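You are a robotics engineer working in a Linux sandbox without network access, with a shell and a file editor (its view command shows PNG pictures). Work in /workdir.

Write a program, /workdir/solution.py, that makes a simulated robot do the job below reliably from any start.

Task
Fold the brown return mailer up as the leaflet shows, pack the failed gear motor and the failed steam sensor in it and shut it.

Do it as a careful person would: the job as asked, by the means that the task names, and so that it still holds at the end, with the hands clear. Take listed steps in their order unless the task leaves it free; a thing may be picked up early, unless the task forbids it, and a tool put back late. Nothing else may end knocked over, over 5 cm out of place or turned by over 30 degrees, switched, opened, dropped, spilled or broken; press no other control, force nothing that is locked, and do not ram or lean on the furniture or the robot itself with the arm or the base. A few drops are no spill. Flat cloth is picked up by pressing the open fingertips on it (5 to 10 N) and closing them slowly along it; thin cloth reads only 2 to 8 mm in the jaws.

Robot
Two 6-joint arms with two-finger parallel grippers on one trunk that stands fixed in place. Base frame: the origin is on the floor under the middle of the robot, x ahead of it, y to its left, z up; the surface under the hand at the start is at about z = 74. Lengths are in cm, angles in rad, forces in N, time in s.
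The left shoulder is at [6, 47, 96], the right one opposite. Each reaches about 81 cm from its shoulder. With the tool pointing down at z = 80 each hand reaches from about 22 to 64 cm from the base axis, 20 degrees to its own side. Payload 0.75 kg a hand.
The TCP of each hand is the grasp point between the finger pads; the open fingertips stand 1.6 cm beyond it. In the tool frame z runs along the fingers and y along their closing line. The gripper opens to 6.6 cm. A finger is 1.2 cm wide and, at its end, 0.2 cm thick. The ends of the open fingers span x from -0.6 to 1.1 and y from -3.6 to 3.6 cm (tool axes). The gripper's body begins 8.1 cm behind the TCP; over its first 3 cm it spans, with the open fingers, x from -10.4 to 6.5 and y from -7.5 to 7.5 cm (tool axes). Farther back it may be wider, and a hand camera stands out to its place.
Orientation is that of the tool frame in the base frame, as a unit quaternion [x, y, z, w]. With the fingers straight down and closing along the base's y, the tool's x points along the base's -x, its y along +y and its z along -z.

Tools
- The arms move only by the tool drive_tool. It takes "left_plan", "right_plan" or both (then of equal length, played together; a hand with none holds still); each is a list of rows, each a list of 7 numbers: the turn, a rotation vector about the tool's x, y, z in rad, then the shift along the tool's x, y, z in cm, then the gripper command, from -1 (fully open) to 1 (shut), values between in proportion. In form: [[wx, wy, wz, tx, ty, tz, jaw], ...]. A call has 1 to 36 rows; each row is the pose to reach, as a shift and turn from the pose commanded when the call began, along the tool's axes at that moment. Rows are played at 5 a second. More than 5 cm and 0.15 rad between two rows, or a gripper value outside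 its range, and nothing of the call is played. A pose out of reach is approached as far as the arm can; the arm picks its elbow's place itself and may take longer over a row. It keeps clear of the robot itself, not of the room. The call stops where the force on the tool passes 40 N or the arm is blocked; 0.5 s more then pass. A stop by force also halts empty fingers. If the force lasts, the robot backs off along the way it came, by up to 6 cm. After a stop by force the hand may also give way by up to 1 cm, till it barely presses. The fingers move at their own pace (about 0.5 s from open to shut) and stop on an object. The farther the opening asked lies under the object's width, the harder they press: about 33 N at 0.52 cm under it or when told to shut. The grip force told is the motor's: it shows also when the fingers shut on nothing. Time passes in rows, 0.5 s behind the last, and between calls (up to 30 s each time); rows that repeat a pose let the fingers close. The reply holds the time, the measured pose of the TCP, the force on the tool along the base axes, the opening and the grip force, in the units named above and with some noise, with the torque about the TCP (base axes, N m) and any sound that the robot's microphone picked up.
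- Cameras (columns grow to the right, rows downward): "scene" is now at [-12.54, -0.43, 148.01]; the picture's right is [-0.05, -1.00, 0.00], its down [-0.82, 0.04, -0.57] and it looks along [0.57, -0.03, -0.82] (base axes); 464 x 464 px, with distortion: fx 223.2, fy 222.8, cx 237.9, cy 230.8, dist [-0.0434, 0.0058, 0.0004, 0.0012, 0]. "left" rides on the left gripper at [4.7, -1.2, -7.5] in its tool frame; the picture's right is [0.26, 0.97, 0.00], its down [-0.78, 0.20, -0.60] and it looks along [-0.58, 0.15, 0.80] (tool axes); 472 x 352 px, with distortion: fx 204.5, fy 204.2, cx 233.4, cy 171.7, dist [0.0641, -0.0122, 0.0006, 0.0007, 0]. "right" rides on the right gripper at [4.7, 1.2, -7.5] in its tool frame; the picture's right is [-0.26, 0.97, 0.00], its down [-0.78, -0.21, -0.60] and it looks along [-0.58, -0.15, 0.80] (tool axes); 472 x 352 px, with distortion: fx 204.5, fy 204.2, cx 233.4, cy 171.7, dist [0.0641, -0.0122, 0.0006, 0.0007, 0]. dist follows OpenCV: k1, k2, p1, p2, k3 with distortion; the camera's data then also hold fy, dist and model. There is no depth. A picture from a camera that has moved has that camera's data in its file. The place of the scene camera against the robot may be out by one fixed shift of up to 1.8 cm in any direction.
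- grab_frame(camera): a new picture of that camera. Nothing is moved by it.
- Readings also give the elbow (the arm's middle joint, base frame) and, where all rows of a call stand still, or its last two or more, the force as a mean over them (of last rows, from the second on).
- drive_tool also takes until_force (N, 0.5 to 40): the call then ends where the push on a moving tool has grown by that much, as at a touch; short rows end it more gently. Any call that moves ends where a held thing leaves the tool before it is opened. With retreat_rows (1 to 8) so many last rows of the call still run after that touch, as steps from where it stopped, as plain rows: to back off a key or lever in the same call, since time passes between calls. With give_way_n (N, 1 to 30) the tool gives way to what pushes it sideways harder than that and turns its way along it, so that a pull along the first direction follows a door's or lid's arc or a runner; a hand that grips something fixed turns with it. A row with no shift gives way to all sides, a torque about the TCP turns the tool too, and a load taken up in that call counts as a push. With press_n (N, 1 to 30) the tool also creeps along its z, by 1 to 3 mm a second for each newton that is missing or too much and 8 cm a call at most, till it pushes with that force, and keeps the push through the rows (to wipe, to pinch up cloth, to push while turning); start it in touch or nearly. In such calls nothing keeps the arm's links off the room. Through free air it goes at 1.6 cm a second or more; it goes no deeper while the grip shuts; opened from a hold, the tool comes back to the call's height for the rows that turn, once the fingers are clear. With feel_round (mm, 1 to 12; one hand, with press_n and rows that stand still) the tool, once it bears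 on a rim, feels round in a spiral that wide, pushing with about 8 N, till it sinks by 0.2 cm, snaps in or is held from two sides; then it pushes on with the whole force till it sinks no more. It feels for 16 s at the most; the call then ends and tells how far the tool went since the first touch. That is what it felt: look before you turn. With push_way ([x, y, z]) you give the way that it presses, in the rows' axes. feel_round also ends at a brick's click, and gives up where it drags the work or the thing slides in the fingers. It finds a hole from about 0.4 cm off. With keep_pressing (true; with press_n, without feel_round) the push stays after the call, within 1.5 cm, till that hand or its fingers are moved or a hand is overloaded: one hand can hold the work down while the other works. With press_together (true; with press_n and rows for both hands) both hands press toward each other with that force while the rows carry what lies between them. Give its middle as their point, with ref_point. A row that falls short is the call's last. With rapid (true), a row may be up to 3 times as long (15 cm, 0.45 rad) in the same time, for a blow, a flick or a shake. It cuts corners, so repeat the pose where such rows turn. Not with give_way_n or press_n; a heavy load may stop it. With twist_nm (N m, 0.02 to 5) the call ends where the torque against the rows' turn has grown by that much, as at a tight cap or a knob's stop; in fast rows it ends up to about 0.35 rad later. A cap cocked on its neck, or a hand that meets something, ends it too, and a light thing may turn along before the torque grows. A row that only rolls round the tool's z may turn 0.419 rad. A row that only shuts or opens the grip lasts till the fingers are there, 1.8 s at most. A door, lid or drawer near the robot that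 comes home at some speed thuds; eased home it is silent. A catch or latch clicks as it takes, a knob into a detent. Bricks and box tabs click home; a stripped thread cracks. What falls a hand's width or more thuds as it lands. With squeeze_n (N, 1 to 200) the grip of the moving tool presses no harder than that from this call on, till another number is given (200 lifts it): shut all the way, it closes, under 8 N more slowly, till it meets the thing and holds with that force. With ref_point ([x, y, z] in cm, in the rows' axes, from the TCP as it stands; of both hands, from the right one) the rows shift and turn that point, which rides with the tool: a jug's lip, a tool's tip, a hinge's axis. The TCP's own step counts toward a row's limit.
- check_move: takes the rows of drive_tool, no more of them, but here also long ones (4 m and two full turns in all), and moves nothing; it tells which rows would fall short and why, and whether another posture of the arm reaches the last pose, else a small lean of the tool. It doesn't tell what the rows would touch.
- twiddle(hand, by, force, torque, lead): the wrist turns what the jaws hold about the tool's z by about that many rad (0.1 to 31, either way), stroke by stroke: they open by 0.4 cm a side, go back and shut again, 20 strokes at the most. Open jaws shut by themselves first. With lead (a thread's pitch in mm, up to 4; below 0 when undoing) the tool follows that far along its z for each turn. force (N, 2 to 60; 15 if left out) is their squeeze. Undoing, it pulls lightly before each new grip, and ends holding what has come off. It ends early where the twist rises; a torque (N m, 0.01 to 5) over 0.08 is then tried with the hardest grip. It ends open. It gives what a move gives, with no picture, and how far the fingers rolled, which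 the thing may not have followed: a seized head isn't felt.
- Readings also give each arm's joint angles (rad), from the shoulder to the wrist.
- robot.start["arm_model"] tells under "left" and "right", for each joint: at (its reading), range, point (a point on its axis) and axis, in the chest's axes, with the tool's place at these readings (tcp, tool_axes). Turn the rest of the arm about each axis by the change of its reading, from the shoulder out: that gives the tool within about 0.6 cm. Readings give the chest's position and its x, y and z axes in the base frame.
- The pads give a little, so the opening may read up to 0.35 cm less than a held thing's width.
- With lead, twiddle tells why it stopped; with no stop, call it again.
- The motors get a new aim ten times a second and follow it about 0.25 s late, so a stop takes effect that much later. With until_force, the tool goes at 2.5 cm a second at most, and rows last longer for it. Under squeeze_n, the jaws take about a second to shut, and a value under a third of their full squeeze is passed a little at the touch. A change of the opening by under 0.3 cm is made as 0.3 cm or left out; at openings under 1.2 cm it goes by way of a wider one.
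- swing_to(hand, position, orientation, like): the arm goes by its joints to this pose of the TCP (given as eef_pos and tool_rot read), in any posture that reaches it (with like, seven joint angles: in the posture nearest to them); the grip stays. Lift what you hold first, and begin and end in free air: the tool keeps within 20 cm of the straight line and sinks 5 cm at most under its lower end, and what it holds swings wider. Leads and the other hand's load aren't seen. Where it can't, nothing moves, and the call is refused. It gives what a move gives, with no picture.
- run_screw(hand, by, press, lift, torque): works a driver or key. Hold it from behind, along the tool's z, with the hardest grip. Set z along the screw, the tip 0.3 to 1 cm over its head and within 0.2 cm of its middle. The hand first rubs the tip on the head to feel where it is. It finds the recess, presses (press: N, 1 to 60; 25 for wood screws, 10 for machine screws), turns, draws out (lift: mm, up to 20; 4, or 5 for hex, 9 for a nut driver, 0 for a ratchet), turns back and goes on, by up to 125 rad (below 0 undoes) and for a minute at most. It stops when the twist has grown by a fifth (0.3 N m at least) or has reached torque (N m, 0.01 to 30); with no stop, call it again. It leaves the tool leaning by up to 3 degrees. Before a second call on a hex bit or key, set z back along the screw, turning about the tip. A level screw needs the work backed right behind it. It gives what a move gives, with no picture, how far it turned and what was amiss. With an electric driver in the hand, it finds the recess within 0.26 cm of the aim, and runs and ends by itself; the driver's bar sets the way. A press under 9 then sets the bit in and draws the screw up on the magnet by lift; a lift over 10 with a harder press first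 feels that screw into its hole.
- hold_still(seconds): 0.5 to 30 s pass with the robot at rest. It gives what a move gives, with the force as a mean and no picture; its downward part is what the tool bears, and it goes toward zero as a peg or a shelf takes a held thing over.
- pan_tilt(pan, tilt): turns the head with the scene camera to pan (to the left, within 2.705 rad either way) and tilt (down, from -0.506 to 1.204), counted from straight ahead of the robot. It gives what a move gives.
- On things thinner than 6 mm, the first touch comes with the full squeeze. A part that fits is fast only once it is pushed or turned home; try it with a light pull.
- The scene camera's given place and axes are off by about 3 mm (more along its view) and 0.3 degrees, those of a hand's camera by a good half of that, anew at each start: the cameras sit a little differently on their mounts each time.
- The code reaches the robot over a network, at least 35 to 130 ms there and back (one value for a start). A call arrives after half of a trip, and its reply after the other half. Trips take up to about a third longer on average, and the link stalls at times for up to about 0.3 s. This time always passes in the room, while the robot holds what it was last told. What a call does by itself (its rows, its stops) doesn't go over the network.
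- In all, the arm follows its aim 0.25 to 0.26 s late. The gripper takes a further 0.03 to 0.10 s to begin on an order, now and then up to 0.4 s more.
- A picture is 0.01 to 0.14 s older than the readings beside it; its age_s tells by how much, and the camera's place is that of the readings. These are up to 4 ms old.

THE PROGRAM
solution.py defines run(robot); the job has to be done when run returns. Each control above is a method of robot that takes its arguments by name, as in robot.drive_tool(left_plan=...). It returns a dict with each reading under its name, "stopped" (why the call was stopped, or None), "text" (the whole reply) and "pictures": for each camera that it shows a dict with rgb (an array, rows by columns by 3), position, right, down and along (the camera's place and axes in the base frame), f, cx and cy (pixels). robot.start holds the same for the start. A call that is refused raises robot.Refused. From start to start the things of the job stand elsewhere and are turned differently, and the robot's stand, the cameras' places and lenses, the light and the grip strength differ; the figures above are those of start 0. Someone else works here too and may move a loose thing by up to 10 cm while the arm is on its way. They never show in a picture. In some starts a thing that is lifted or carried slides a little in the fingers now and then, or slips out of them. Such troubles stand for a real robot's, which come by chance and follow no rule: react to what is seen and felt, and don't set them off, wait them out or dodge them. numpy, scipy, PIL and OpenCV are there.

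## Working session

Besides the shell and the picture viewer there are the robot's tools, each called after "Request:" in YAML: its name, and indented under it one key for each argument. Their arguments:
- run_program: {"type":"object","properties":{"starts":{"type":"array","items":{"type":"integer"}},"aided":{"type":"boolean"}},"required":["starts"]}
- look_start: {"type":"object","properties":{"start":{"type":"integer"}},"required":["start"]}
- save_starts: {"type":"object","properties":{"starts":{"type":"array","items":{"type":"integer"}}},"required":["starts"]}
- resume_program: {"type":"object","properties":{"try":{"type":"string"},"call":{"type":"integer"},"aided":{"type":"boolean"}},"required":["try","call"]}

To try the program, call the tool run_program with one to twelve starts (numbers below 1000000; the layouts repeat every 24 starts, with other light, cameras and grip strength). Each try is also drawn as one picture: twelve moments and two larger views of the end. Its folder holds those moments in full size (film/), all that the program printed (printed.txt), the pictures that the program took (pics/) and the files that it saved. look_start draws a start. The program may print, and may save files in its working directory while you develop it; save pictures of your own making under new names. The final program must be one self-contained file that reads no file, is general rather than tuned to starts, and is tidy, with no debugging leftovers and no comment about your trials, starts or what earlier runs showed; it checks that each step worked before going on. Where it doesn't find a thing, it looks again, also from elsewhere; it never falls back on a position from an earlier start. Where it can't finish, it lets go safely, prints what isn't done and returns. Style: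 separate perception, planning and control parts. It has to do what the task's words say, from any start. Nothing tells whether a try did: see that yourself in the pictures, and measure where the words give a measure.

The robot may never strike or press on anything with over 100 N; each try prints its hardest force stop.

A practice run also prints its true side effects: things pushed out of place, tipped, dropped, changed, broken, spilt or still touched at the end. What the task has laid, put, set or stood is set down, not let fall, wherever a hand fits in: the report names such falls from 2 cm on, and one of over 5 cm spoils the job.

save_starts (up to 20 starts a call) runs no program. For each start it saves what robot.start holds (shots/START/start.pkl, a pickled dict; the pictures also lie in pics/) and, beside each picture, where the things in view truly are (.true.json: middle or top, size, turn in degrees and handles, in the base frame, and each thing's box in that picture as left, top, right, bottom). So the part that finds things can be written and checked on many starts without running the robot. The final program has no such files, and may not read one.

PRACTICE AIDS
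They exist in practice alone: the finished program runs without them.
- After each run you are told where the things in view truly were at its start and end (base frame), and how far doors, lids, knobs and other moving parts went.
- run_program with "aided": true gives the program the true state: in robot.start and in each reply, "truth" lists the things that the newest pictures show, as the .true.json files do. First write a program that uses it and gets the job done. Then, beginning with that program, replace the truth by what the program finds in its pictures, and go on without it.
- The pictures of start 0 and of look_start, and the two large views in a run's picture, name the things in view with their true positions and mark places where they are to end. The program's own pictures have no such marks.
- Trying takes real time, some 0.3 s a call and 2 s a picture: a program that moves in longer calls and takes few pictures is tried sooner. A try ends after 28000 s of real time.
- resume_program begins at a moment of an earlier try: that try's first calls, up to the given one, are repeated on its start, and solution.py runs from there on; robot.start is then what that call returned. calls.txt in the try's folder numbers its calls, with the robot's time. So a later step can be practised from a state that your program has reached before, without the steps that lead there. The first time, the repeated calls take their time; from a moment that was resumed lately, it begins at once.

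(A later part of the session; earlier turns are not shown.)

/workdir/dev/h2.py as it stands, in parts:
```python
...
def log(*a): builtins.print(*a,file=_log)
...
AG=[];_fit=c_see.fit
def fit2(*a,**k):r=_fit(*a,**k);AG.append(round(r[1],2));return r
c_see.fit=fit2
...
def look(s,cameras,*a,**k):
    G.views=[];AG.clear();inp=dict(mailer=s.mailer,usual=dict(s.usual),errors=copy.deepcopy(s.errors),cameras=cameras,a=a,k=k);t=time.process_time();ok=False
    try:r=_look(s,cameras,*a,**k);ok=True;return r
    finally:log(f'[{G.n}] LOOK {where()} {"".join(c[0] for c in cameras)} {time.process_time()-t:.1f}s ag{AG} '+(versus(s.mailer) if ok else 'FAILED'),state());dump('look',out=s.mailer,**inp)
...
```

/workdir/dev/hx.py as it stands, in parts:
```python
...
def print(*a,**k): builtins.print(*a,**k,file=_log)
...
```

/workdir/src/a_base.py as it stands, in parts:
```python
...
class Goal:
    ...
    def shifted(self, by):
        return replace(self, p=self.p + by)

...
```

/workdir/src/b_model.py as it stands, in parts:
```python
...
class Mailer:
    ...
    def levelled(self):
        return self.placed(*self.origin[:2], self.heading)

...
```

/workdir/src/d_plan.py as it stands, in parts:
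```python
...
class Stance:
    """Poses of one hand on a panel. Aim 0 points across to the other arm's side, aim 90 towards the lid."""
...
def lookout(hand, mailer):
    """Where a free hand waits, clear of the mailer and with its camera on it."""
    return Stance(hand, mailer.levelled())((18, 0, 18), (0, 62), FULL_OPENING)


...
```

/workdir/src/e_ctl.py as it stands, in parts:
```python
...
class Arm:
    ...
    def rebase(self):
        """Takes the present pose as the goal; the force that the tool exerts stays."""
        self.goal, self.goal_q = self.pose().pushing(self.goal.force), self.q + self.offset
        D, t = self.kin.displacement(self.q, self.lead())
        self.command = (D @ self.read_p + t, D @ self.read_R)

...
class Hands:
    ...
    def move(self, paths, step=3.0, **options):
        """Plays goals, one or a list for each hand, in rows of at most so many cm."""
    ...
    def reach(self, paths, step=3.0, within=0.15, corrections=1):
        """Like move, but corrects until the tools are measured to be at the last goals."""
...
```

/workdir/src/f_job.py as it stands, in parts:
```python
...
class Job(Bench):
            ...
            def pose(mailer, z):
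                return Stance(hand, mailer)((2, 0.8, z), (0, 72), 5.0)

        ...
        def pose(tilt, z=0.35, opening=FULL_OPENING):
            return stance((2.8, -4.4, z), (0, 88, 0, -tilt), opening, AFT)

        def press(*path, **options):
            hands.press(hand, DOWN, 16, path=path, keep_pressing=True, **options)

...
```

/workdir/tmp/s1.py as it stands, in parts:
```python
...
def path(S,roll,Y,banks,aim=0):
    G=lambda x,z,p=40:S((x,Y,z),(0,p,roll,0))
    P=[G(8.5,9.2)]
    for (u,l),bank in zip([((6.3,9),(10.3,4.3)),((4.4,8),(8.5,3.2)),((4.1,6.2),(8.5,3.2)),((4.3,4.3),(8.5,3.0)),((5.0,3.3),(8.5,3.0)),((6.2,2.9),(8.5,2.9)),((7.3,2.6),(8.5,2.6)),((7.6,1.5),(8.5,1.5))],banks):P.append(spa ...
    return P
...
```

```bash
cd /workdir; dev/lg 073_start23 | cut -c1-230; dev/lg 073_start2/ 'CAL|PART|LOOK|slide' | cut -c1-230
```

```text
--- /workdir/runs/073_start23
=== 0 find the mailer (resume call 0) t=0
[1] 2s move survey:110 | l [31.2 7. 28.4] e[0. -0.2 -0.1] F[-4 7 2] w6.59 | r [28.3 -1. 26.1] e[0.1 0.1 -0.1] F[-2 8 2] w6.59 | box[35.1, -1.9, 74.1] 8 t0 motor[39.5, 29.3, 74.9] -104 t0 sensor[30.6, -28.9, 74.9] -89 t0
[3] 6s move survey:116 | l [16.1 3.4 15.9] e[0.2 0.1 -0.1] F[6 -4 0] w6.59 | r [13.7 -0.8 15.9] e[-0.1 0.1 -0.1] F[2 -3 1] w6.59 |
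[6] 7s move survey:116 | l [14.9 11.2 13.7] e[0.1 -0. -0.3] F[5 -6 -1] w6.59 | r [15. 6.9 13.8] e[0.1 -0.2 -0.2] F[3 -7 -1] w6.59 |
[9] 9s move survey:116 | l [16.3 -0.8 9.7] e[-0.2 -0.1 -0.3] F[-6 5 -3] w6.59 | r [13.2 -5. 9.9] e[-0. -0.1 -0.1] F[-4 6 -3] w6.59 |
[12] 12s move survey:116 | l [18.9 3.7 7. ] e[-0. -0. -0.] F[5 -3 2] w6.59 | r [16.7 -1.3 7. ] e[-0. 0. 0.] F[4 -5 1] w6.59 |
[15] 15s move survey:116 | l [16.6 5.3 7.8] e[-0. -0.1 -0.2] F[0 1 3] w6.59 | r [15. 0.8 7.9] e[-0. -0.1 -0.1] F[-1 1 2] w6.59 |
[18] 18s move survey:116 | l [20.8 3.7 9.8] e[-0.1 -0.3 -0.2] F[-4 6 -3] w6.59 | r [18.6 -1.7 10. ] e[-0.1 -0.2 -0. ] F[-1 6 -3] w6.59 |
[21] 20s move survey:116 | l [14. 8.9 8.8] e[-0.1 -0.2 -0.2] F[3 -7 2] w6.59 | r [13.5 5.1 8.9] e[-0.2 -0.1 -0.1] F[0 -7 3] w6.59 |
[24] 22s move park:34<survey:118 | l [19.1 1. 17.9] e[0.1 -0. -0.1] F[-5 4 0] w6.59 | r [17. 1.3 17.9] e[0. -0. -0.1] F[-2 8 0] w6.59 |
CAL [np.float64(0.92)] off [ 0.32  0.02 -0.  ] d[0.   0.   0.05] 0.5  scene [-0.71 -1.12 -0.7 ] [-0.82 -0.11 -0.06  1.93  0.07 -1.89] [ 0.92  0.68 -0.8  -1.83 -0.69 -1.4 ]
=== 1 move the gear motor out of the way (resume call 25) t=22
[26] PART gear motor scene d[0.18 0.26] -63
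[27] 25s swing pick:394<make_room:435 | l [30.7 8.4 14.4] e[-0. 0. 0.] F[4 -5 0] w6.59 |
[28] 26s reach pick:396<make_room:435 | l [30.5 9.1 10. ] e[0. 0.2 -0. ] F[-1 0 2] w6.59 |
[29] PART gear motor left d[-0.23 -0.07] 26
[30] 27s reach pick:396<make_room:435 | l [30.3 8.5 4.5] e[0. 0. 0.] F[0 0 3] w6.59 |
[31] PART gear motor left d[-0.2  -0.03] 46
[33] 29s reach pick:403<make_room:435 | l [30.3 8.5 0.4] e[0. -0. -0.2] F[2 -2 -1] w6.59 |
[34] 30s move pick:404<make_room:435 | l [30.1 8.6 0.5] e[-0.2 0.1 -0.1] F[3 -3 -1] w4.77 | motor[39.7, 29.1, 75.0] -104 t0
[35] 31s move pick:407<make_room:435 | l [30.2 8.6 1.6] e[-0.1 0.1 -0.2] F[-1 1 -6] w4.77 | motor[39.6, 29.2, 76.2] -103 t0
[36] 33s move put_aside:428<make_room:436 | l [39.2 13.2 1.7] e[-0.2 0. -0.1] F[-2 3 -4] w4.77 | motor[43.0, 38.7, 76.2] -103 t1
[37] 34s reach set_down:416<put_aside:429 | l [39.4 13.1 1.7] e[-0. -0.1 -0. ] F[-3 4 -4] w4.77 | motor[42.9, 38.9, 76.3] -104 t0
[38] 36s move set_down:417<put_aside:429 | l [39.5 13. 0.5] e[0.1 -0.2 -0.1] F[2 -3 3] w4.77 | motor[42.7, 39.1, 75.0] -104 t1
[39] 38s move set_down:420<put_aside:429 | l [39.5 13. 0.4] e[0.1 -0.2 -0.1] F[-1 1 -1] w5.55 | motor[42.7, 39.1, 74.9] -104 t0
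[40] 39s move set_down:421<put_aside:429 | l [39.3 13.1 12.4] e[-0.1 -0.1 -0.1] F[0 0 -4] w5.55 |
[41] 41s swing put_aside:430<make_room:436 | l [18.2 -0.2 16.9] e[-0. 0. 0.] F[-6 4 -1] w5.55 |
=== 2 move the steam sensor out of the way (resume call 41) t=41
[42] PART steam sensor scene d[-0.03  0.22] 3
[43] 43s swing pick:394<make_room:435 | r [25.9 -8.3 14.3] e[0. 0. 0.] F[-3 5 -2] w6.59 |
[45] 44s reach pick:396<make_room:435 | r [25.9 -8.2 10. ] e[0. 0. -0.] F[3 -3 1] w6.59 |
[46] PART steam sensor right d[0.17 0.33] 1
[47] 46s reach pick:396<make_room:435 | r [25.9 -8. 4.6] e[0.1 0. 0.1] F[-1 2 3] w6.59 |
[48] PART steam sensor right d[0.2  0.35] 0
[50] 48s reach pick:403<make_room:435 | r [25.8 -8. 0.5] e[-0. -0. -0.] F[0 0 2] w6.59 |
[51] 49s move pick:404<make_room:435 | r [25.8 -7.9 0.5] e[0. 0. -0.] F[1 0 4] w2.66 | sensor[30.8, -28.9, 74.9] -89 t0
[52] 50s move pick:407<make_room:435 | r [25.8 -7.9 1.9] e[-0. 0.1 0.1] F[-3 3 -5] w2.66 | sensor[30.8, -28.8, 76.2] -89 t0
[53] 52s move put_aside:428<make_room:436 | r [37.7 2.3 1.7] e[-0.1 -0. -0.1] F[1 -6 2] w2.66 | sensor[42.6, -39.2, 76.1] -56 t1
[55] 54s reach set_down:416<put_aside:429 | r [37.8 2.2 1.7] e[-0. -0.1 -0.1] F[0 -2 -4] w2.66 | sensor[42.5, -39.3, 76.1] -55 t1
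[56] 56s move set_down:417<put_aside:429 | r [37.8 2.6 0.8] e[-0.1 0.2 0.3] F[-1 -1 3] w2.66 | sensor[42.9, -39.2, 75.3] -55 t0
[57] 57s move set_down:420<put_aside:429 | r [37.8 2.6 0.8] e[-0. 0.2 0.3] F[0 -2 2] w3.48 | sensor[42.9, -39.2, 74.9] -55 t0
[58] 58s move set_down:421<put_aside:429 | r [37.8 2.2 12.7] e[-0. -0.2 0.1] F[0 1 -4] w3.48 |
[59] 60s swing put_aside:430<make_room:436 | r [18.3 -0.3 16.9] e[0. 0. 0.] F[1 -3 -2] w3.48 |
=== 3 fold the front wall up (resume call 59) t=60
[62] LOOK fold_front_wall:223 lr 0.1s ag[np.float64(0.95), np.float64(0.94)] d[-0.01  0.01  0.09] 0.5  
[65] LOOK slide_blank:127<fold_front_wall:224 lr 0.2s ag[np.float64(0.94), np.float64(0.94)] d[-0.01  0.01  0.09] 0.5  
[66] 64s reach slide_blank:135<fold_front_wall:224 | r [1.9 1. 1.7] e[-0. 0.2 0.2] F[-2 1 3] w5.0 |
[67] 65s move slide_blank:136<fold_front_wall:224 | r [2.3 0.7 0.4] e[0.3 -0.1 -0.1] F[4 -3 21] w4.96 |
[68] 67s move slide_blank:138<fold_front_wall:224 | r [4.8 0.3 0.4] e[-0.5 -0.4 -0.1] F[-7 5 6] w5.0 | l [14.3 -3.9 18.5] e[0. -0. 0.5] F[2 0 -2] w6.55 | box[35.1, -2.6, 74.1] 9 t0
[69] 70s move slide_blank:141<fold_front_wall:224 | r [21.1 3.2 18.2] e[0. 0.2 0.2] F[0 0 -4] w6.59 | box[35.1, -2.6, 74.2] 9 t0
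[72] LOOK slide_blank:127<fold_front_wall:224 lr 0.1s ag[np.float64(0.91), np.float64(0.94)] d[ 0.02  0.01 -0.03] 0.7  
[73] 73s reach slide_blank:135<fold_front_wall:224 | r [1.8 0.9 1.6] e[-0.2 0.1 0.1] F[-1 0 3] w4.96 |
[74] 74s move slide_blank:136<fold_front_wall:224 | r [2.2 0.6 0.4] e[0.2 -0.3 -0.1] F[4 -4 26] w4.92 | box[35.1, -2.6, 74.1] 9 t0
[75] 76s move slide_blank:138<fold_front_wall:224 | r [4. 0.1 0.4] e[-0.7 -0.6 -0.1] F[-5 2 8] w4.96 | l [14.7 -3.5 18.7] e[-0.1 0. 0.7] F[0 0 0] w6.55 | box[35.1, -3.1, 74.1] 10 t0
[76] 79s move slide_blank:141<fold_front_wall:224 | r [20.6 2.9 18. ] e[-0. 0.2 -0. ] F[0 1 -4] w6.4 |
[79] LOOK slide_blank:127<fold_front_wall:224 lr 0.2s ag[np.float64(0.92), np.float64(0.94)] d[ 0.03 -0.03  0.07] 0.4  
[80] 82s reach slide_blank:135<fold_front_wall:224 | r [2. 0.8 1.3] e[-0.1 -0. -0.1] F[-1 1 3] w4.88 |
[81] 83s move slide_blank:136<fold_front_wall:224 | r [2.2 0.5 0.4] e[0.2 -0.3 -0.1] F[2 -3 22] w4.88 |
[82] 84s move slide_blank:138<fold_front_wall:224 | r [3.8 -0. 0.4] e[-0.4 -0.7 -0.1] F[-8 7 8] w4.88 | l [15.2 -3.1 18.8] e[-0.2 0.1 0.8] F[0 -1 -1] w6.55 | box[35.1, -3.6, 74.1] 11 t0
[83] 88s move slide_blank:141<fold_front_wall:224 | r [20.2 2.3 18.1] e[-0. -0.1 0.1] F[-1 1 -4] w6.36 | box[35.1, -3.6, 74.2] 11 t0
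## Could not fold the front wall up: the blank does not follow the fingers.
[84] 89s move withdraw:93<recover:518 | l [15.1 -3.1 18.9] e[-0. 0. -0.] F[-4 2 0] w6.55 |
[85] 90s move withdraw:97<recover:518 | l [19.5 -3.8 26.5] e[0.5 -0.1 -0.4] F[-2 -1 -5] w6.55 |
[86] 91s move park:34<withdraw:100 | l [15.9 -3.3 17.6] e[0.5 -0.1 -0.4] F[-1 0 3] w6.55 |
[87] 92s move withdraw:93<recover:518 | r [20. 2.4 18.3] e[-0. 0. 0.] F[-1 5 -2] w6.36 |
[88] 94s move withdraw:97<recover:518 | r [23.7 2.7 26.3] e[-0. -0.2 -0. ] F[0 0 -4] w6.36 |
[89] 95s move park:34<withdraw:100 | r [20.1 2.2 17.9] e[-0. -0.3 -0.1] F[0 1 2] w6.36 |
[92] LOOK fold_front_wall:223 lr 0.2s ag[np.float64(0.91), np.float64(0.93)] d[ 0.01 -0.01 -0.  ] -0.1  
[95] LOOK slide_blank:127<fold_front_wall:224 lr 0.2s ag[np.float64(0.92), np.float64(0.92)] d[ 0.01 -0.   -0.01] -0.1  
[96] 98s reach slide_blank:135<fold_front_wall:224 | r [2.2 0.9 1.4] e[0.2 0.1 -0.1] F[-1 2 3] w4.92 |
[97] 100s move slide_blank:136<fold_front_wall:224 | r [2.5 0.7 0.4] e[0.4 -0.1 -0.1] F[6 -8 24] w4.92 | box[35.1, -3.6, 74.1] 11 t0
[98] 101s move slide_blank:138<fold_front_wall:224 | r [3.5 0.4 0.4] e[-0.5 -0.4 -0.1] F[-8 6 9] w4.92 | l [16.3 -3.3 17.3] e[0.6 -0.1 -0.7] F[1 -1 2] w6.55 | box[35.1, -3.9, 74.1] 11 t0
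[99] 104s move slide_blank:141<fold_front_wall:224 | r [20.1 2.7 17.9] e[0.2 0.2 -0.1] F[-1 0 -4] w6.59 |
[102] LOOK slide_blank:127<fold_front_wall:224 lr 0.2s ag[np.float64(0.92), np.float64(0.93)] d[ 0.04 -0.04  0.09] 0.3  
[103] 107s reach slide_blank:135<fold_front_wall:224 | r [2.2 1. 1.6] e[0.1 0.1 0.1] F[-1 1 2] w4.88 |
[104] 108s move slide_blank:136<fold_front_wall:224 | r [2.4 0.6 0.4] e[0.3 -0.2 -0.1] F[8 -8 32] w4.88 |
[105] 110s move slide_blank:138<fold_front_wall:224 | r [3.1 0.3 0.4] e[-0.8 -0.5 -0.1] F[-9 5 8] w4.85 | l [16.4 -3.3 17.2] e[0.6 -0.1 -0.8] F[1 0 2] w6.55 | box[35.1, -4.0, 74.1] 11 t0
[106] 113s move slide_blank:141<fold_front_wall:224 | r [19.7 2.5 17.9] e[0. -0.1 -0.1] F[0 1 -5] w6.59 | box[35.1, -4.1, 74.2] 11 t0
[109] LOOK slide_blank:127<fold_front_wall:224 lr 0.2s ag[np.float64(0.92), np.float64(0.93)] d[ 0.06  0.02 -0.01] 0.4  
[110] 116s reach slide_blank:135<fold_front_wall:224 | r [1.8 0.9 1.4] e[-0.2 0. -0.1] F[0 1 3] w4.88 |
[111] 117s move slide_blank:136<fold_front_wall:224 | r [2.1 0.6 0.4] e[0.1 -0.3 -0.1] F[3 -3 27] w4.88 | box[35.1, -4.1, 74.1] 11 t0
[112] 118s move slide_blank:138<fold_front_wall:224 | r [2.9 0.2 0.4] e[-0.8 -0.6 -0.1] F[-7 2 12] w4.88 | l [16.6 -3.3 17.1] e[0.6 -0.2 -0.8] F[1 0 1] w6.55 | box[35.1, -4.2, 74.1] 11 t0
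[113] 122s move slide_blank:141<fold_front_wall:224 | r [19.3 2.6 17.9] e[-0.1 0.1 -0.1] F[0 0 -4] w6.36 | box[35.1, -4.4, 74.1] 11 t0
## Could not fold the front wall up: the blank does not follow the fingers.
[114] 122s move withdraw:93<recover:518 | l [16.8 -3.2 17.1] e[-0. 0. -0.] F[1 0 1] w6.55 |
[115] 124s move withdraw:97<recover:518 | l [20.2 -3.8 25.5] e[-0.2 0. 0.3] F[-2 -1 -4] w6.55 |
[116] 125s move park:34<withdraw:100 | l [16. -2.9 18.4] e[-0.2 0.1 0.4] F[-1 0 2] w6.55 |
[117] 126s move withdraw:93<recover:518 | r [19.2 2.7 18.1] e[-0. 0. 0.] F[-1 4 -2] w6.36 |
[118] 128s move withdraw:97<recover:518 | r [22.9 3.2 26. ] e[-0.1 -0.1 -0.1] F[0 1 -4] w6.36 |
[119] 129s move park:34<withdraw:100 | r [19.1 2.3 18.2] e[-0.3 -0.3 0.2] F[1 0 2] w6.36 |
## Not done from fold the front wall up
END box[35.1, -4.4, 74.1] 11 t0 motor[42.7, 39.1, 74.9] -104 t0 sensor[42.9, -39.2, 74.9] -55 t0
--- /workdir/runs/073_start2/cal_025.pkl
--- /workdir/runs/073_start2/calls.txt
--- /workdir/runs/073_start2/film
--- /workdir/runs/073_start2/film.png
--- /workdir/runs/073_start2/log.txt
--- /workdir/runs/073_start2/look_065.pkl
--- /workdir/runs/073_start2/look_068.pkl
--- /workdir/runs/073_start2/look_075.pkl
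--- /workdir/runs/073_start2/look_082.pkl
--- /workdir/runs/073_start2/look_095.pkl
--- /workdir/runs/073_start2/look_098.pkl
--- /workdir/runs/073_start2/look_105.pkl
--- /workdir/runs/073_start2/look_112.pkl
--- /workdir/runs/073_start2/part_026.pkl
--- /workdir/runs/073_start2/part_030.pkl
--- /workdir/runs/073_start2/part_032.pkl
--- /workdir/runs/073_start2/part_042.pkl
--- /workdir/runs/073_start2/part_044.pkl
--- /workdir/runs/073_start2/part_045.pkl
--- /workdir/runs/073_start2/part_050.pkl
--- /workdir/runs/073_start2/part_052.pkl
--- /workdir/runs/073_start2/pics
--- /workdir/runs/073_start2/printed.txt
--- /workdir/runs/073_start2/snap_00.pkl
--- /workdir/runs/073_start2/snap_01.pkl
--- /workdir/runs/073_start2/snap_02.pkl
--- /workdir/runs/073_start2/snap_03.pkl
--- /workdir/runs/073_start2/solution.pygrep: /workdir/runs/073_start2/cal_025.pkl/log.txt: Not a directory
grep: /workdir/runs/073_start2/calls.txt/log.txt: Not a directory
grep: /workdir/runs/073_start2/film/log.txt: No such file or directory
grep: /workdir/runs/073_start2/film.png/log.txt: Not a directory
grep: /workdir/runs/073_start2/log.txt/log.txt: Not a directory
grep: /workdir/runs/073_start2/look_065.pkl/log.txt: Not a directory
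grep: /workdir/runs/073_start2/look_068.pkl/log.txt: Not a directory
grep: /workdir/runs/073_start2/look_075.pkl/log.txt: Not a directory
grep: /workdir/runs/073_start2/look_082.pkl/log.txt: Not a directory
grep: /workdir/runs/073_start2/look_095.pkl/log.txt: Not a directory
grep: /workdir/runs/073_start2/look_098.pkl/log.txt: Not a directory
grep: /workdir/runs/073_start2/look_105.pkl/log.txt: Not a directory
grep: /workdir/runs/073_start2/look_112.pkl/log.txt: Not a directory
grep: /workdir/runs/073_start2/part_026.pkl/log.txt: Not a directory
grep: /workdir/runs/073_start2/part_030.pkl/log.txt: Not a directory
grep: /workdir/runs/073_start2/part_032.pkl/log.txt: Not a directory
grep: /workdir/runs/073_start2/part_042.pkl/log.txt: Not a directory
grep: /workdir/runs/073_start2/part_044.pkl/log.txt: Not a directory
grep: /workdir/runs/073_start2/part_045.pkl/log.txt: Not a directory
grep: /workdir/runs/073_start2/part_050.pkl/log.txt: Not a directory
grep: /workdir/runs/073_start2/part_052.pkl/log.txt: Not a directory
grep: /workdir/runs/073_start2/pics/log.txt: No such file or directory
grep: /workdir/runs/073_start2/printed.txt/log.txt: Not a directory
grep: /workdir/runs/073_start2/snap_00.pkl/log.txt: Not a directory
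grep: /workdir/runs/073_start2/snap_01.pkl/log.txt: Not a directory
grep: /workdir/runs/073_start2/snap_02.pkl/log.txt: Not a directory
grep: /workdir/runs/073_start2/snap_03.pkl/log.txt: Not a directory
grep: /workdir/runs/073_start2/solution.py/log.txt: Not a directory
```

```bash
cd /workdir; cat > dev/lg <<'X'
#!/bin/bash
# lg RUN [grep pattern]
for d in $(ls -d /workdir/runs/$1 /workdir/runs/$1_start* 2>/dev/null); do echo "--- $d"; grep -E "${2:-.}" $d/log.txt | cut -c1-${W:-220}; done
X
sed -i 's/AG.append(round(r\[1\],2))/AG.append(round(float(r[1]),2))/' dev/h2.py
dev/lg 073_start2 'CAL|PART|slide_blank:138'
cat > dev/x.py <<'X'
from h2 import *
def drag(job):
    H=job.hands;hand=RIGHT
    sgn=1
    for name,pitch,roll,opening,N,rows in [('a',90,0,5,3,10),('b',90,0,5,10,10),('c',90,0,0,6,10),('d',50,0,5,6,10),('e',55,-90,0,6,10),('f',90,0,5,25,20)]:
        here=job.look().levelled();S=Stance(hand,here)
        P=lambda z:S((2,0.8,z),(0,pitch,roll),opening)
        log('---',name,pitch,roll,opening,N)
        H.reach({hand:[P(6),P(1.2)]},within=0.3)
        H.move({hand:P(0.5)},step=0.4)
        H.press(hand,DOWN,N,rows=4,keep_pressing=True)
        H.press(hand,DOWN,N,rows=rows,shift=S.way(3*sgn,0,0),keep_pressing=True)
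        H.press(hand,DOWN,N,rows=rows,shift=S.way(0,3*sgn,0),keep_pressing=True)
        sgn=-sgn
        H[hand].rebase()
        H.move({hand:[H[hand].pose().shifted(3*UP),lookout(hand,here)]})
X
cat > solution.py <<'X'
import sys; sys.path.insert(0,'/workdir/dev')
import h2,x
def run(robot): h2.run(robot,resume=('073_start23',3),stop=3,then=x.drag)
X
sed -n 55,62p runs/073_start23/calls.txt
```

```text
--- /workdir/runs/073_start2
CAL [np.float64(0.94)] off [ 0.51 -0.   -0.  ] d[0.   0.   0.05] 0.0  scene [-0.04  0.13 -0.79] [-0.34  0.04 -0.2   1.13 -0.84  2.22] [-0.28  0.24 -0.    1.6  -1.89 -1.48]
[26] PART gear motor scene d[0.38 0.18] 64
[30] PART gear motor left d[-0.15 -0.19] -64
[32] PART gear motor left d[-0.13 -0.15] -78
[42] PART steam sensor scene None
[44] PART steam sensor right None
[45] PART steam sensor scene d[ 0.17 -0.01] -8
[50] PART steam sensor right d[0.2 0.2] -0
[52] PART steam sensor right d[0.18 0.15] 0
[71] 75s move slide_blank:138<fold_front_wall:224 | r [6.4 -0.4 0.4] e[0.3 -0.4 -0.1] F[2 0 8] w5.04 | l [6.7 -15.4 18. ] e[-0. 0. 0.] F[-4 7 -1] w6.46 | box[39.3, -2.2, 74.1] -28 t0
[78] 85s move slide_blank:138<fold_front_wall:224 | r [5.6 -0.6 0.3] e[-0. -0.6 -0.2] F[3 -4 11] w4.93 | l [7.5 -15.2 18. ] e[0.1 -0. 0. ] F[-2 5 0] w6.46 | box[39.0, -2.6, 74.1] -27 t0
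[85] 95s move slide_blank:138<fold_front_wall:224 | r [5. -0.7 0.3] e[-0.2 -0.7 -0.2] F[1 -3 15] w4.86 | l [7.9 -15.3 18. ] e[0.1 -0.1 0. ] F[-1 3 -2] w6.46 | box[38.8, -3.0, 74.1] -27 t0
[101] 113s move slide_blank:138<fold_front_wall:224 | r [4.6 -0.6 0.3] e[-0.4 -0.5 -0.2] F[1 -3 16] w4.86 | l [8.4 -15.1 17.6] e[0. -0. -0.4] F[0 0 1] w6.46 | box[38.7, -3.2, 74.1] -26 t0
[108] 124s move slide_blank:138<fold_front_wall:224 | r [4.5 -0.9 0.3] e[-0.2 -0.8 -0.2] F[2 -4 17] w4.88 | l [8.7 -15.2 17.5] e[0. -0.1 -0.5] F[0 -1 0] w6.46 | box[38.6, -3.5, 74.1] -26 t0
[115] 134s move slide_blank:138<fold_front_wall:224 | r [4.3 -0.9 0.3] e[-0.2 -0.8 -0.2] F[-4 -1 17] w4.86 | l [8.8 -15.2 17.5] e[0. -0.1 -0.5] F[0 0 0] w6.46 | box[38.5, -3.6, 74.1] -26 t0
55 54.2 s drive_tool
56 55.6 s drive_tool
57 56.8 s drive_tool
58 58.4 s drive_tool
59 60.0 s swing_to
60 60.1 s grab_frame
61 60.2 s grab_frame
62 60.3 s grab_frame
```

Request:
resume_program:
  try: "073_start23"
  call: 59
  aided: true

```text
start 23: the program ran to its end; ended at 139 s after 56 calls; force stops 1, the hardest at 40 N; side effects: wr box is still touched; picture: runs/074_start23/film.png
truly, at the start (base frame, cm): brown return mailer middle [35.1, -1.9, 74.1], turned -82.0 degrees; failed gear motor middle [39.5, 29.3, 74.9], turned -104.0 degrees; brown return mailer inside top [35.5, -1.9, 74.3], turned -82.0 degrees; failed steam sensor middle [30.6, -28.9, 74.9], turned -89.0 degrees; brown return mailer right inner wall middle [37.6, -19.4, 74.1], turned to -0.0 degrees (shut 90.0, open 0.0); brown return mailer right wall top middle [37.2, -16.2, 74.1], turned to -0.0 degrees (shut 90.0, open 0.0); brown return mailer right outer wall middle [36.7, -13.0, 74.1], turned to -0.0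 degrees (shut 90.0, open 0.0); brown return mailer right front ear middle [29.0, -13.0, 74.1], turned to -0.0 degrees (shut 90.0, open 0.0); brown return mailer right back ear middle [44.1, -10.8, 74.1], turned to 0.0 degrees (shut 90.0, open 0.0); brown return mailer left inner wall middle [32.6, 15.5, 74.1], turned to -0.0 degrees (shut 90.0, open 0.0); brown return mailer left wall top middle [33.0, 12.4, 74.1], turned to -0.0 degrees (shut 90.0, open 0.0); brown return mailer left outer wall middle [33.5, 9.2, 74.1], turned to -0.0 degrees (shut 90.0, open 0.0); brown return mailer left front ear middle [26.1, 7.0, 74.1], turned to -0.0 degrees (shut 90.0, open 0.0); brown return mailer left back ear middle [41.2, 9.2, 74.1], turned to 0.0 degrees (shut 90.0, open 0.0); brown return mailer right lid wing middle [51.7, -8.9, 74.1], turned to 0.0 degrees (shut 90.0, open 0.0); brown return mailer front wall middle [27.4, -3.0, 74.1], turned to 0.0 degrees (shut 90.0, open 0.0)
truly, at the end (base frame, cm): brown return mailer middle [35.8, -2.2, 74.1], turned -81.0 degrees; failed gear motor middle [42.7, 39.1, 74.9], turned -104.0 degrees; brown return mailer inside top [36.2, -2.2, 74.3], turned -81.0 degrees; failed steam sensor middle [42.9, -39.2, 74.9], turned -55.0 degrees; brown return mailer back wall middle [43.5, -1.1, 74.2], turned to 0.1 degrees (shut 90.0, open 0.0); brown return mailer front wall middle [28.1, -3.4, 74.2], turned to 0.3 degrees (shut 90.0, open 0.0); brown return mailer right outer wall middle [37.4, -13.4, 74.2], turned to 0.6 degrees (shut 90.0, open 0.0); brown return mailer right back ear middle [44.8, -11.1, 74.2], turned to 0.1 degrees (shut 90.0, open 0.0); brown return mailer right front ear middle [29.7, -13.4, 74.2], turned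 to 0.0 degrees (shut 90.0, open 0.0); brown return mailer right wall top middle [37.9, -16.6, 74.2], turned to -0.0 degrees (shut 90.0, open 0.0); brown return mailer left outer wall middle [34.1, 8.9, 74.2], turned to 0.0 degrees (shut 90.0, open 0.0); brown return mailer left back ear middle [41.8, 8.9, 74.2], turned to 0.1 degrees (shut 90.0, open 0.0); brown return mailer lid middle [51.0, 0.1, 74.2], turned to 0.0 degrees (shut 90.0, open 0.0); brown return mailer left front ear middle [26.7, 6.6, 74.2], turned to 0.1 degrees (shut 90.0, open 0.0); brown return mailer right inner wall middle [38.4, -19.7, 74.2], turned to -0.0 degrees (shut 90.0, open 0.0); brown return mailer right lid wing middle [52.4, -9.1, 74.2], turned to 0.2 degrees (shut 90.0, open 0.0)
truly, parts that move: brown return mailer right inner wall turns from 90 (shut) to 0 (open) degrees: -0 at the start, -0 to -0 on the way, -0 at the end; brown return mailer right wall top turns from 90 (shut) to 0 (open) degrees: -0 at the start, -0 to -0 on the way, -0 at the end; brown return mailer right outer wall turns from 90 (shut) to 0 (open) degrees: -0 at the start, -0 to 0.6 on the way, 0.6 at the end; brown return mailer right front ear turns from 90 (shut) to 0 (open) degrees: -0 at the start, -0 to 0.1 on the way, 0 at the end; brown return mailer right back ear turns from 90 (shut) to 0 (open) degrees: 0 at the start, 0 to 0.1 on the way, 0.1 at the end; brown return mailer left inner wall turns from 90 (shut) to 0 (open) degrees: -0 at the start, -0 to -0 on the way, 0 at the end; brown return mailer left wall top turns from 90 (shut) to 0 (open) degrees: -0 at the start, -0 to -0 on the way, 0 at the end; brown return mailer left outer wall turns from 90 (shut) to 0 (open) degrees: -0 at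 the start, -0 to 0.3 on the way, 0 at the end
ALL DONE (resume call 60) t=61
Traceback (most recent call last):
  File "/workdir/dev/h2.py", line 119, in run
    if then:then(job)
            ~~~~^^^^^
  File "/workdir/dev/x.py", line 12, in drag
    H.press(hand,DOWN,N,rows=rows,shift=S.way(3*sgn,0,0),keep_pressing=True)
    ~~~~~~~^^^^^^^^^^^^^^^^^^^^^^^^^^^^^^^^^^^^^^^^^^^^^^^^^^^^^^^^^^^^^^^^^
  File "/workdir/dev/h2.py", line 55, in f
    try:return orig(s,*a,**k)
               ~~~~^^^^^^^^^^
  File "/workdir/src/e_ctl.py", line 151, in press
    self.call("drive_tool", **{name + "_plan": plan}, push_way=list(map(float, here.R.T @ unit(way))),
    ~~~~~~~~~^^^^^^^^^^^^^^^^^^^^^^^^^^^^^^^^^^^^^^^^^^^^^^^^^^^^^^^^^^^^^^^^^^^^^^^^^^^^^^^^^^^^^^^^^
  File "/workdir/src/e_ctl.py", line 94, in call
    raise Stopped(reply["stopped"])
e_ctl.Stopped: stopped in row 5 (right hand): the force on the tool passed its limit at 40 N (the readings are from after the stop); the commanded pose is now the measured one
```

```bash
cd /workdir; dev/lg 074 'press|---|##|Error'
```

```text
--- /workdir/runs/074_start23
## ALL DONE (resume call 60) t=61
--- a 90 0 5 3
[66] 66s press | r [2.2 0.8 0.1] e[0. 0. 0.] F[5 -6 9] w4.92 |
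[67] 69s press | r [3.5 0.4 0.2] e[0. 0. 0.] F[-12 7 7] w4.96 | box[35.1, -2.0, 74.1] 8 t0
[68] 72s press | r [4.5 2.8 0.1] e[0. 0. 0.] F[6 -10 3] w5.0 | box[35.6, -2.1, 74.1] 8 t0
--- b 90 0 5 10
[76] 80s press | r [1.8 1.2 0.1] e[0. 0. 0.] F[6 -5 17] w5.11 |
[77] 83s press | r [0. 2. 0.2] e[0. 0. 0.] F[13 -9 11] w5.03 | box[35.8, -1.9, 74.1] 8 t0
[78] 85s press | r [0.1 1.5 0.3] e[0. 0. 0.] F[-5 14 11] w4.88 | box[35.6, -1.9, 74.1] 8 t0
--- c 90 0 0 6
[86] 94s press | r [1.9 1.2 0.2] e[0. 0. 0.] F[10 -9 12] w0.0 | box[35.2, -1.9, 74.1] 8 t0
[87] 96s press | r [2.6 0.9 0.2] e[0. 0. 0.] F[-13 7 9] w0.0 | box[35.2, -2.1, 74.1] 8 t0
[88] 99s press | r [3.7 2.8 0.1] e[0. 0. 0.] F[5 -9 6] w0.0 | box[35.8, -2.3, 74.1] 8 t0
--- d 50 0 5 6
[96] 108s press | r [2. 1.1 0.7] e[0. 0. 0.] F[6 -9 10] w5.0 | box[35.8, -2.3, 74.1] 9 t0
[97] 111s press | r [0. 1.9 0.8] e[0. 0. 0.] F[7 -4 7] w4.96 | box[35.9, -2.0, 74.1] 8 t0
[98] 113s press | r [0. 1. 0.8] e[0. 0. 0.] F[-2 11 8] w4.85 |
--- e 55 -90 0 6
[105] 123s press | r [1.7 0.9 0.2] e[0. 0. 0.] F[7 -8 12] w0.0 | box[35.4, -2.0, 74.1] 8 t0
[106] 125s press | r [2.5 0.8 0.3] e[0. 0. 0.] F[-10 6 9] w0.0 | box[35.4, -2.1, 74.1] 8 t0
[107] 128s press | r [3.1 2.5 0.2] e[0. 0. 0.] F[3 -9 9] w0.0 | box[35.7, -2.2, 74.1] 8 t0
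--- f 90 0 5 25
[114] 137s press | r [2.1 1. 0.1] e[0. 0. 0.] F[12 -12 28] w5.18 | box[35.7, -2.3, 74.1] 9 t0
[115] 139s press | r [2.1 1. 0.1] e[0. 0. 0.] F[-2 1 5] w5.11 | box[35.8, -2.2, 74.1] 9 t0
## Traceback (most recent call last):
    H.press(hand,DOWN,N,rows=rows,shift=S.way(3*sgn,0,0),keep_pressing=True)
  File "/workdir/src/e_ctl.py", line 151, in press
              press_n=newtons, **options)
```

```bash
cd /workdir; cat dev/dry2.py dev/drypatch.py dev/dall dev/ev.py; python3 - <<'X'
import json
for n in range(24):
    t=json.load(open(f'/workdir/shots/{n}/pics/000_scene.true.json'))
    t=t if isinstance(t,list) else t.get('things',t)
    m=[a for a in t if a['name']=='brown return mailer'][0]
    print(n,m['centre'][:2],round(m['yaw']+90),end=' | ')
X
```

```text
"""dry2.py STARTS [step filter]: kinematic dry run of the real job with ideal perception"""
import sys;sys.path.insert(0,'/workdir/dev')
from geo2 import *
import a_base,c_see,e_ctl,f_job,pickle,json,glob,os
REC={};LOW={}
def where():
    f=sys._getframe();o=[]
    while f:
        if f.f_code.co_filename.endswith('f_job.py') and f.f_code.co_name not in('work','attempt','run','press','<lambda>'):o.append(f'{f.f_code.co_name}:{f.f_lineno}')
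        f=f.f_back
    return '<'.join(o[:2])
class Fake:
    class Refused(Exception):pass
    def __init__(s,n):
        s.n=n;s.start=pickle.load(open(f'/workdir/shots/{n}/start.pkl','rb'))
        s.th={x['name']:x for f in glob.glob(f'/workdir/shots/{n}/pics/*.true.json') for x in json.load(open(f))['things']}
        s.K={h:Kinematics(s.start['arm_model'][h],vec(0,0,96)) for h in SIDE};s.r=dict(s.start,text='');s.step='';s.now={};s.parts={p:vec(*s.th['failed '+p.name]['centre']) for p in PARTS}
        for h in SIDE:s.set(h,np.array(s.r[h+'_joint angles'])[Kinematics.JOINTS],6.6)
        s.start=dict(s.r);s.c={h:s.K[h].chain(s.q(h))[:2] for h in SIDE};s.calls=0;s.pics=0
    def q(s,h):return np.array(s.r[h+'_joint angles'])[Kinematics.JOINTS]
    def set(s,h,q,w):
        p,R=s.K[h].chain(q)[:2];s.r.update({h+'_joint angles':list(np.insert(q,2,0)),h+'_eef_pos':list(p),h+'_tool_rot':list(Rotation.from_matrix(R).as_quat()),h+'_gripper_width':w});s.now[h]=(Goal(p,R,w),q)
    def rec(s,h,kind,v,lim):
        if v<lim:
            d=REC.setdefault((s.step,s.at,h[0]),{}).setdefault(kind,{});d[s.n]=min(d.get(s.n,99),v)
    def check(s,h,swing=False):
        if FILT and not any(f in s.step for f in FILT):return
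        g,q=s.now[h];P=pts(g);K=s.K[h];L=links(K,q);o,qo=s.now[OTHER[h]]
        s.rec(h,'PLAT',np.linalg.norm(np.maximum(P[:,[0,2]]-[17,83],0),axis=1).min(),3)
        s.rec(h,'TABLE',P[NF:,2].min()-74,1.0);s.rec(h,'TIP',P[:NF,2].min()-74,-0.3)
        s.rec(h,'HAND',hh(g,o),2.5)
        Lo=links(s.K[OTHER[h]],qo);s.rec(h,'ARM',min(np.linalg.norm(P[:,None]-Lo,axis=2).min()-4,np.linalg.norm(L[:,None]-Lo,axis=2).min()-8),2)
        s.rec(h,'LINKLOW',L[:,2].min()-78,2);s.rec(h,'FAR',60-max((P[:,0]-0.15*(P[:,2]-74)).max(),(L[:,0]-0.15*(L[:,2]-74)).max()+4),3)
        m=np.degrees(np.minimum(q-K.range[:,0],K.range[:,1]-q));s.rec(h,f'LIM{m.argmin()+1}',m.min(),14)
        if not swing:s.rec(h,'SING',abs(np.degrees(q[4])),18)
        for p,c in s.parts.items():
            s.rec(h,p.name.split()[1].upper(),np.hypot(np.maximum(np.linalg.norm(P[:,:2]-c[:2],axis=1)-2.8,0),np.maximum(P[:,2]-76,0)).min(),1)
        j=s.job;LOW.setdefault(s.step,[]).append(P[P[:,2]<76.4,:2])
        if CARDS and not(j.pinch and j.pinch.hand==h):
            for d,n in gap(g,s.cp)[:4]:s.rec(h,n,d,0.3 if n[-1]=='f' else 0.8)
    def begin(s):
        s.at=where();s.cp=card_pts(s.job.mailer);s.calls+=1
        for p,c in s.parts.items():
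            P=np.vstack(list(s.cp.values()));s.rec('card',p.name.split()[1].upper(),np.linalg.norm(P[P[:,2]<76][:,:2]-c[:2],axis=1).min()-2.8,0.3)
    def drive_tool(s,**k):
        H=[h for h in s.K if h+'_plan' in k];N=len(k[H[0]+'_plan']);c0=dict(s.c);pr={h:np.zeros(7) for h in H};s.begin();assert 1<=N<=36
        for i in range(N):
            for h in H:
                p0,R0=c0[h];r=np.array(k[h+'_plan'][i]);p=p0+R0@r[3:6];R=R0@from_rotvec(r[:3]);q0=s.q(h);q,e=s.K[h].solve(p,R,q0)
                if np.linalg.norm(r[3:6]-pr[h][3:6])>5 or np.linalg.norm(rotvec(from_rotvec(pr[h][:3]).T@from_rotvec(r[:3])))>0.15:print('ROW TOO LONG',h,s.at,i,r-pr[h])
                s.rec(h,'JUMP',30-np.degrees(abs(q-q0).max()),5)
                pr[h]=r;w=(1-r[6])*3.3
                if 'press_n' in k and r[6]>0.99 and s.r[h+'_gripper_width']>5:w=6.1
                s.c[h]=(p,R);s.set(h,q,w)
            for h in H:s.check(h)
        s.r['time']+=0.6+0.2*N
        return dict(s.r,text='click' if 'seat_tab' in s.at and N>3 else '')
    def swing_to(s,hand,position,orientation,like):
        h=hand;q0=s.q(h);q1=np.array(like)[Kinematics.JOINTS];s.begin()
        if VERB:print('   swing',s.at,h,np.degrees(q0).round(),np.degrees(q1).round())
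        for u in np.linspace(0,1,25):s.set(h,q0+(q1-q0)*u,s.r[h+'_gripper_width']);s.check(h,True)
        s.c[h]=s.K[h].chain(q1)[:2];s.r['time']+=3;return dict(s.r)
    def hold_still(s,seconds):s.r['time']+=seconds;return dict(s.r)
    def pan_tilt(s,**k):return dict(s.r)
e_ctl.Arm.FRICTION_LAG=np.zeros(6);e_ctl.Arm.STIFFNESS=np.full(6,1e12)
def patch(R):
    import drypatch;drypatch.patch(R)
if __name__=='__main__':
    starts=range(24) if sys.argv[1]=='all' else [int(a) for a in sys.argv[1].split(',')];FILT=sys.argv[2:];VERB=len(starts)==1 and os.environ.get('V');CARDS=os.environ.get('C','1')=='1'
    if os.environ.get('X'):exec(os.environ['X'],f_job.__dict__)
    for n in starts:
        R=Fake(n);patch(R);j=R.job=Job(R)
        for name,step in j.steps():
            R.step=name;t=R.r['time'];c=R.calls;k=R.pics
            try:step()
            except Trouble as e:
                import traceback;print(n,'TROUBLE',name,e,[f'{f.name}:{f.lineno}' for f in traceback.extract_tb(e.__traceback__) if 'f_job' in f.filename]);break
            if VERB:print(name,round(R.r['time']-t),'s',R.calls-c,'calls',R.pics-k,'pics')
        if len(starts)==1:print('time',R.r['time'],'calls',R.calls,'pics',R.pics)
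    last=None;pickle.dump({k:np.unique(np.vstack(v).round(),axis=0) for k,v in LOW.items()},open('/workdir/tmp/low.pkl','wb'))
    if os.environ.get('S'):
        R2={}
        for (step,at,h),kinds in REC.items():
            for k,d in kinds.items():
                e=R2.setdefault((step,'',h),{}).setdefault(k,{})
                for n,v in d.items():e[n]=min(e.get(n,99),v)
        REC=R2
    for (step,at,h),kinds in REC.items():
        if FILT and not any(f in step for f in FILT):continue
        if step!=last:print('==',step);last=step
        print('  ',at,h,'; '.join(f'{k} {min(d.values()):.1f}'+(f'{sorted(d)}'.replace(' ','') if len(d)<len(starts) else '') for k,d in kinds.items()))
from geo2 import *
import f_job,c_see
def patch(R):
    m=R.th['brown return mailer'];E=c_see.Eyes
    def find_blank(s):s.mailer=s.mailer.placed(*m['centre'][:2],m['yaw']+90);R.pics+=1
    def look(s,cameras,unknown=(),aloft=False):
        f=sys._getframe(2);fn=f.f_code.co_name;R.pics+=1+len(cameras);a={}
        keys={k for u in unknown for k in u};k=(R.step,fn);R.cnt[k]=R.cnt.get(k,0)+1
        if fn=='fold_front_wall' and R.cnt[k]==2:a={'front':15}
        if fn=='raise_side_wall' or fn=='roll_side_wall' and R.cnt[k]==2:a=unknown[-1]
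        if fn=='shut_lid' and R.cnt[k]==3:a={'lid':90}
        s.mailer=(s.mailer if aloft else s.mailer.levelled()).folded(s.usual).folded(a);return s.mailer
    def view(s,c):R.pics+=1
    R.cnt={};E.find_blank,E.look,E.view,E.calibrate=find_blank,look,view,lambda s,v:None
    def find_part(view,part,near,reach):
        T=R.th['failed '+part.name];R.parts.pop(part,None);return vec(*T['centre']),T['yaw']
    f_job.find_part=find_part;f_job.Bench.require_card=lambda *a:None;f_job.Job.require_load=lambda *a:None;f_job.lies_in_box=lambda *a:True
    if not hasattr(f_job.Job,'sd'):f_job.Job.sd=f_job.Job.set_down
    def sd(s,goal,c):
        p=s.load.part;s.sd(goal,c);R.th['failed '+p.name]['centre']=list(goal.tip)
        if abs(goal.p[1])>20:R.parts[p]=goal.tip
    f_job.Job.set_down=sd
#!/bin/bash
cd /workdir; export S=${S-1} C=${C-0}
python dev/dry2.py 0,1,2,3,4,5,6,7,8,9,10,11 "$@" > tmp/d0.txt 2>&1 &  python dev/dry2.py 12,13,14,15,16,17,18,19,20,21,22,23 "$@" > tmp/d1.txt 2>&1; wait; cat tmp/d0.txt tmp/d1.txt
from geo2 import *
import pickle
st=pickle.load(open('/workdir/shots/23/start.pkl','rb'));K={h:Kinematics(st['arm_model'][h],vec(0,0,96)) for h in SIDE}
M=Mailer(vec(0,0,0),np.eye(3))
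def ev(h,G,other=None,m=None,q=None,verbose=False,skip=()):
    """lim sing table plat far hand card(body)"""
    q=K[h].posture(lookout(h,M.placed(37,0,0)),False) if q is None else q;o=[];cp=card_pts(m) if m else None
    for g in G:
        q,e=K[h].solve(g.p,g.R,q)
        if e>0.1:q,e=K[h].solve(g.p,g.R,q)
        P=pts(g);L=links(K[h],q);mg=np.degrees(np.minimum(q-K[h].range[:,0],K[h].range[:,1]-q))
        c=min([d for d,n in gap(g,cp,skip) if n[-1]=='B']) if m else 9
        r=[mg.min()-e*5,np.degrees(q[4]),P[NF:,2].min()-74,np.linalg.norm(np.maximum(P[:,[0,2]]-[17,83],0),axis=1).min(),60-max((P[:,0]-0.15*(P[:,2]-74)).max(),(L[:,0]-0.15*(L[:,2]-74)).max()+4),hh(g,other) if other else 20,c];o.append(r)
        if verbose:print(np.degrees(q).round(),np.array(r).round(1))
    return np.min(o,0).round(1)
0 [35.2, 4.8] -18 | 1 [35.2, -6.2] -19 | 2 [39.8, -1.9] -31 | 3 [37.6, 1.9] -32 | 4 [35.3, -12.4] -19 | 5 [39.4, -3.0] -30 | 6 [35.3, 1.1] 16 | 7 [36.1, -1.0] -32 | 8 [38.1, -0.3] -27 | 9 [35.2, -12.4] -15 | 10 [37.6, -3.4] -27 | 11 [34.9, -4.1] -28 | 12 [35.2, -0.9] -31 | 13 [35.2, 7.8] 29 | 14 [35.9, -1.8] 21 | 15 [38.3, 6.3] -14 | 16 [33.5, 4.6] 31 | 17 [33.5, 5.2] -38 | 18 [38.1, -5.7] 38 | 19 [36.6, -2.9] 36 | 20 [34.2, -13.4] 15 | 21 [36.6, -8.6] 4 | 22 [38.2, -2.6] -30 | 23 [35.1, -1.9] 8 | 
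```

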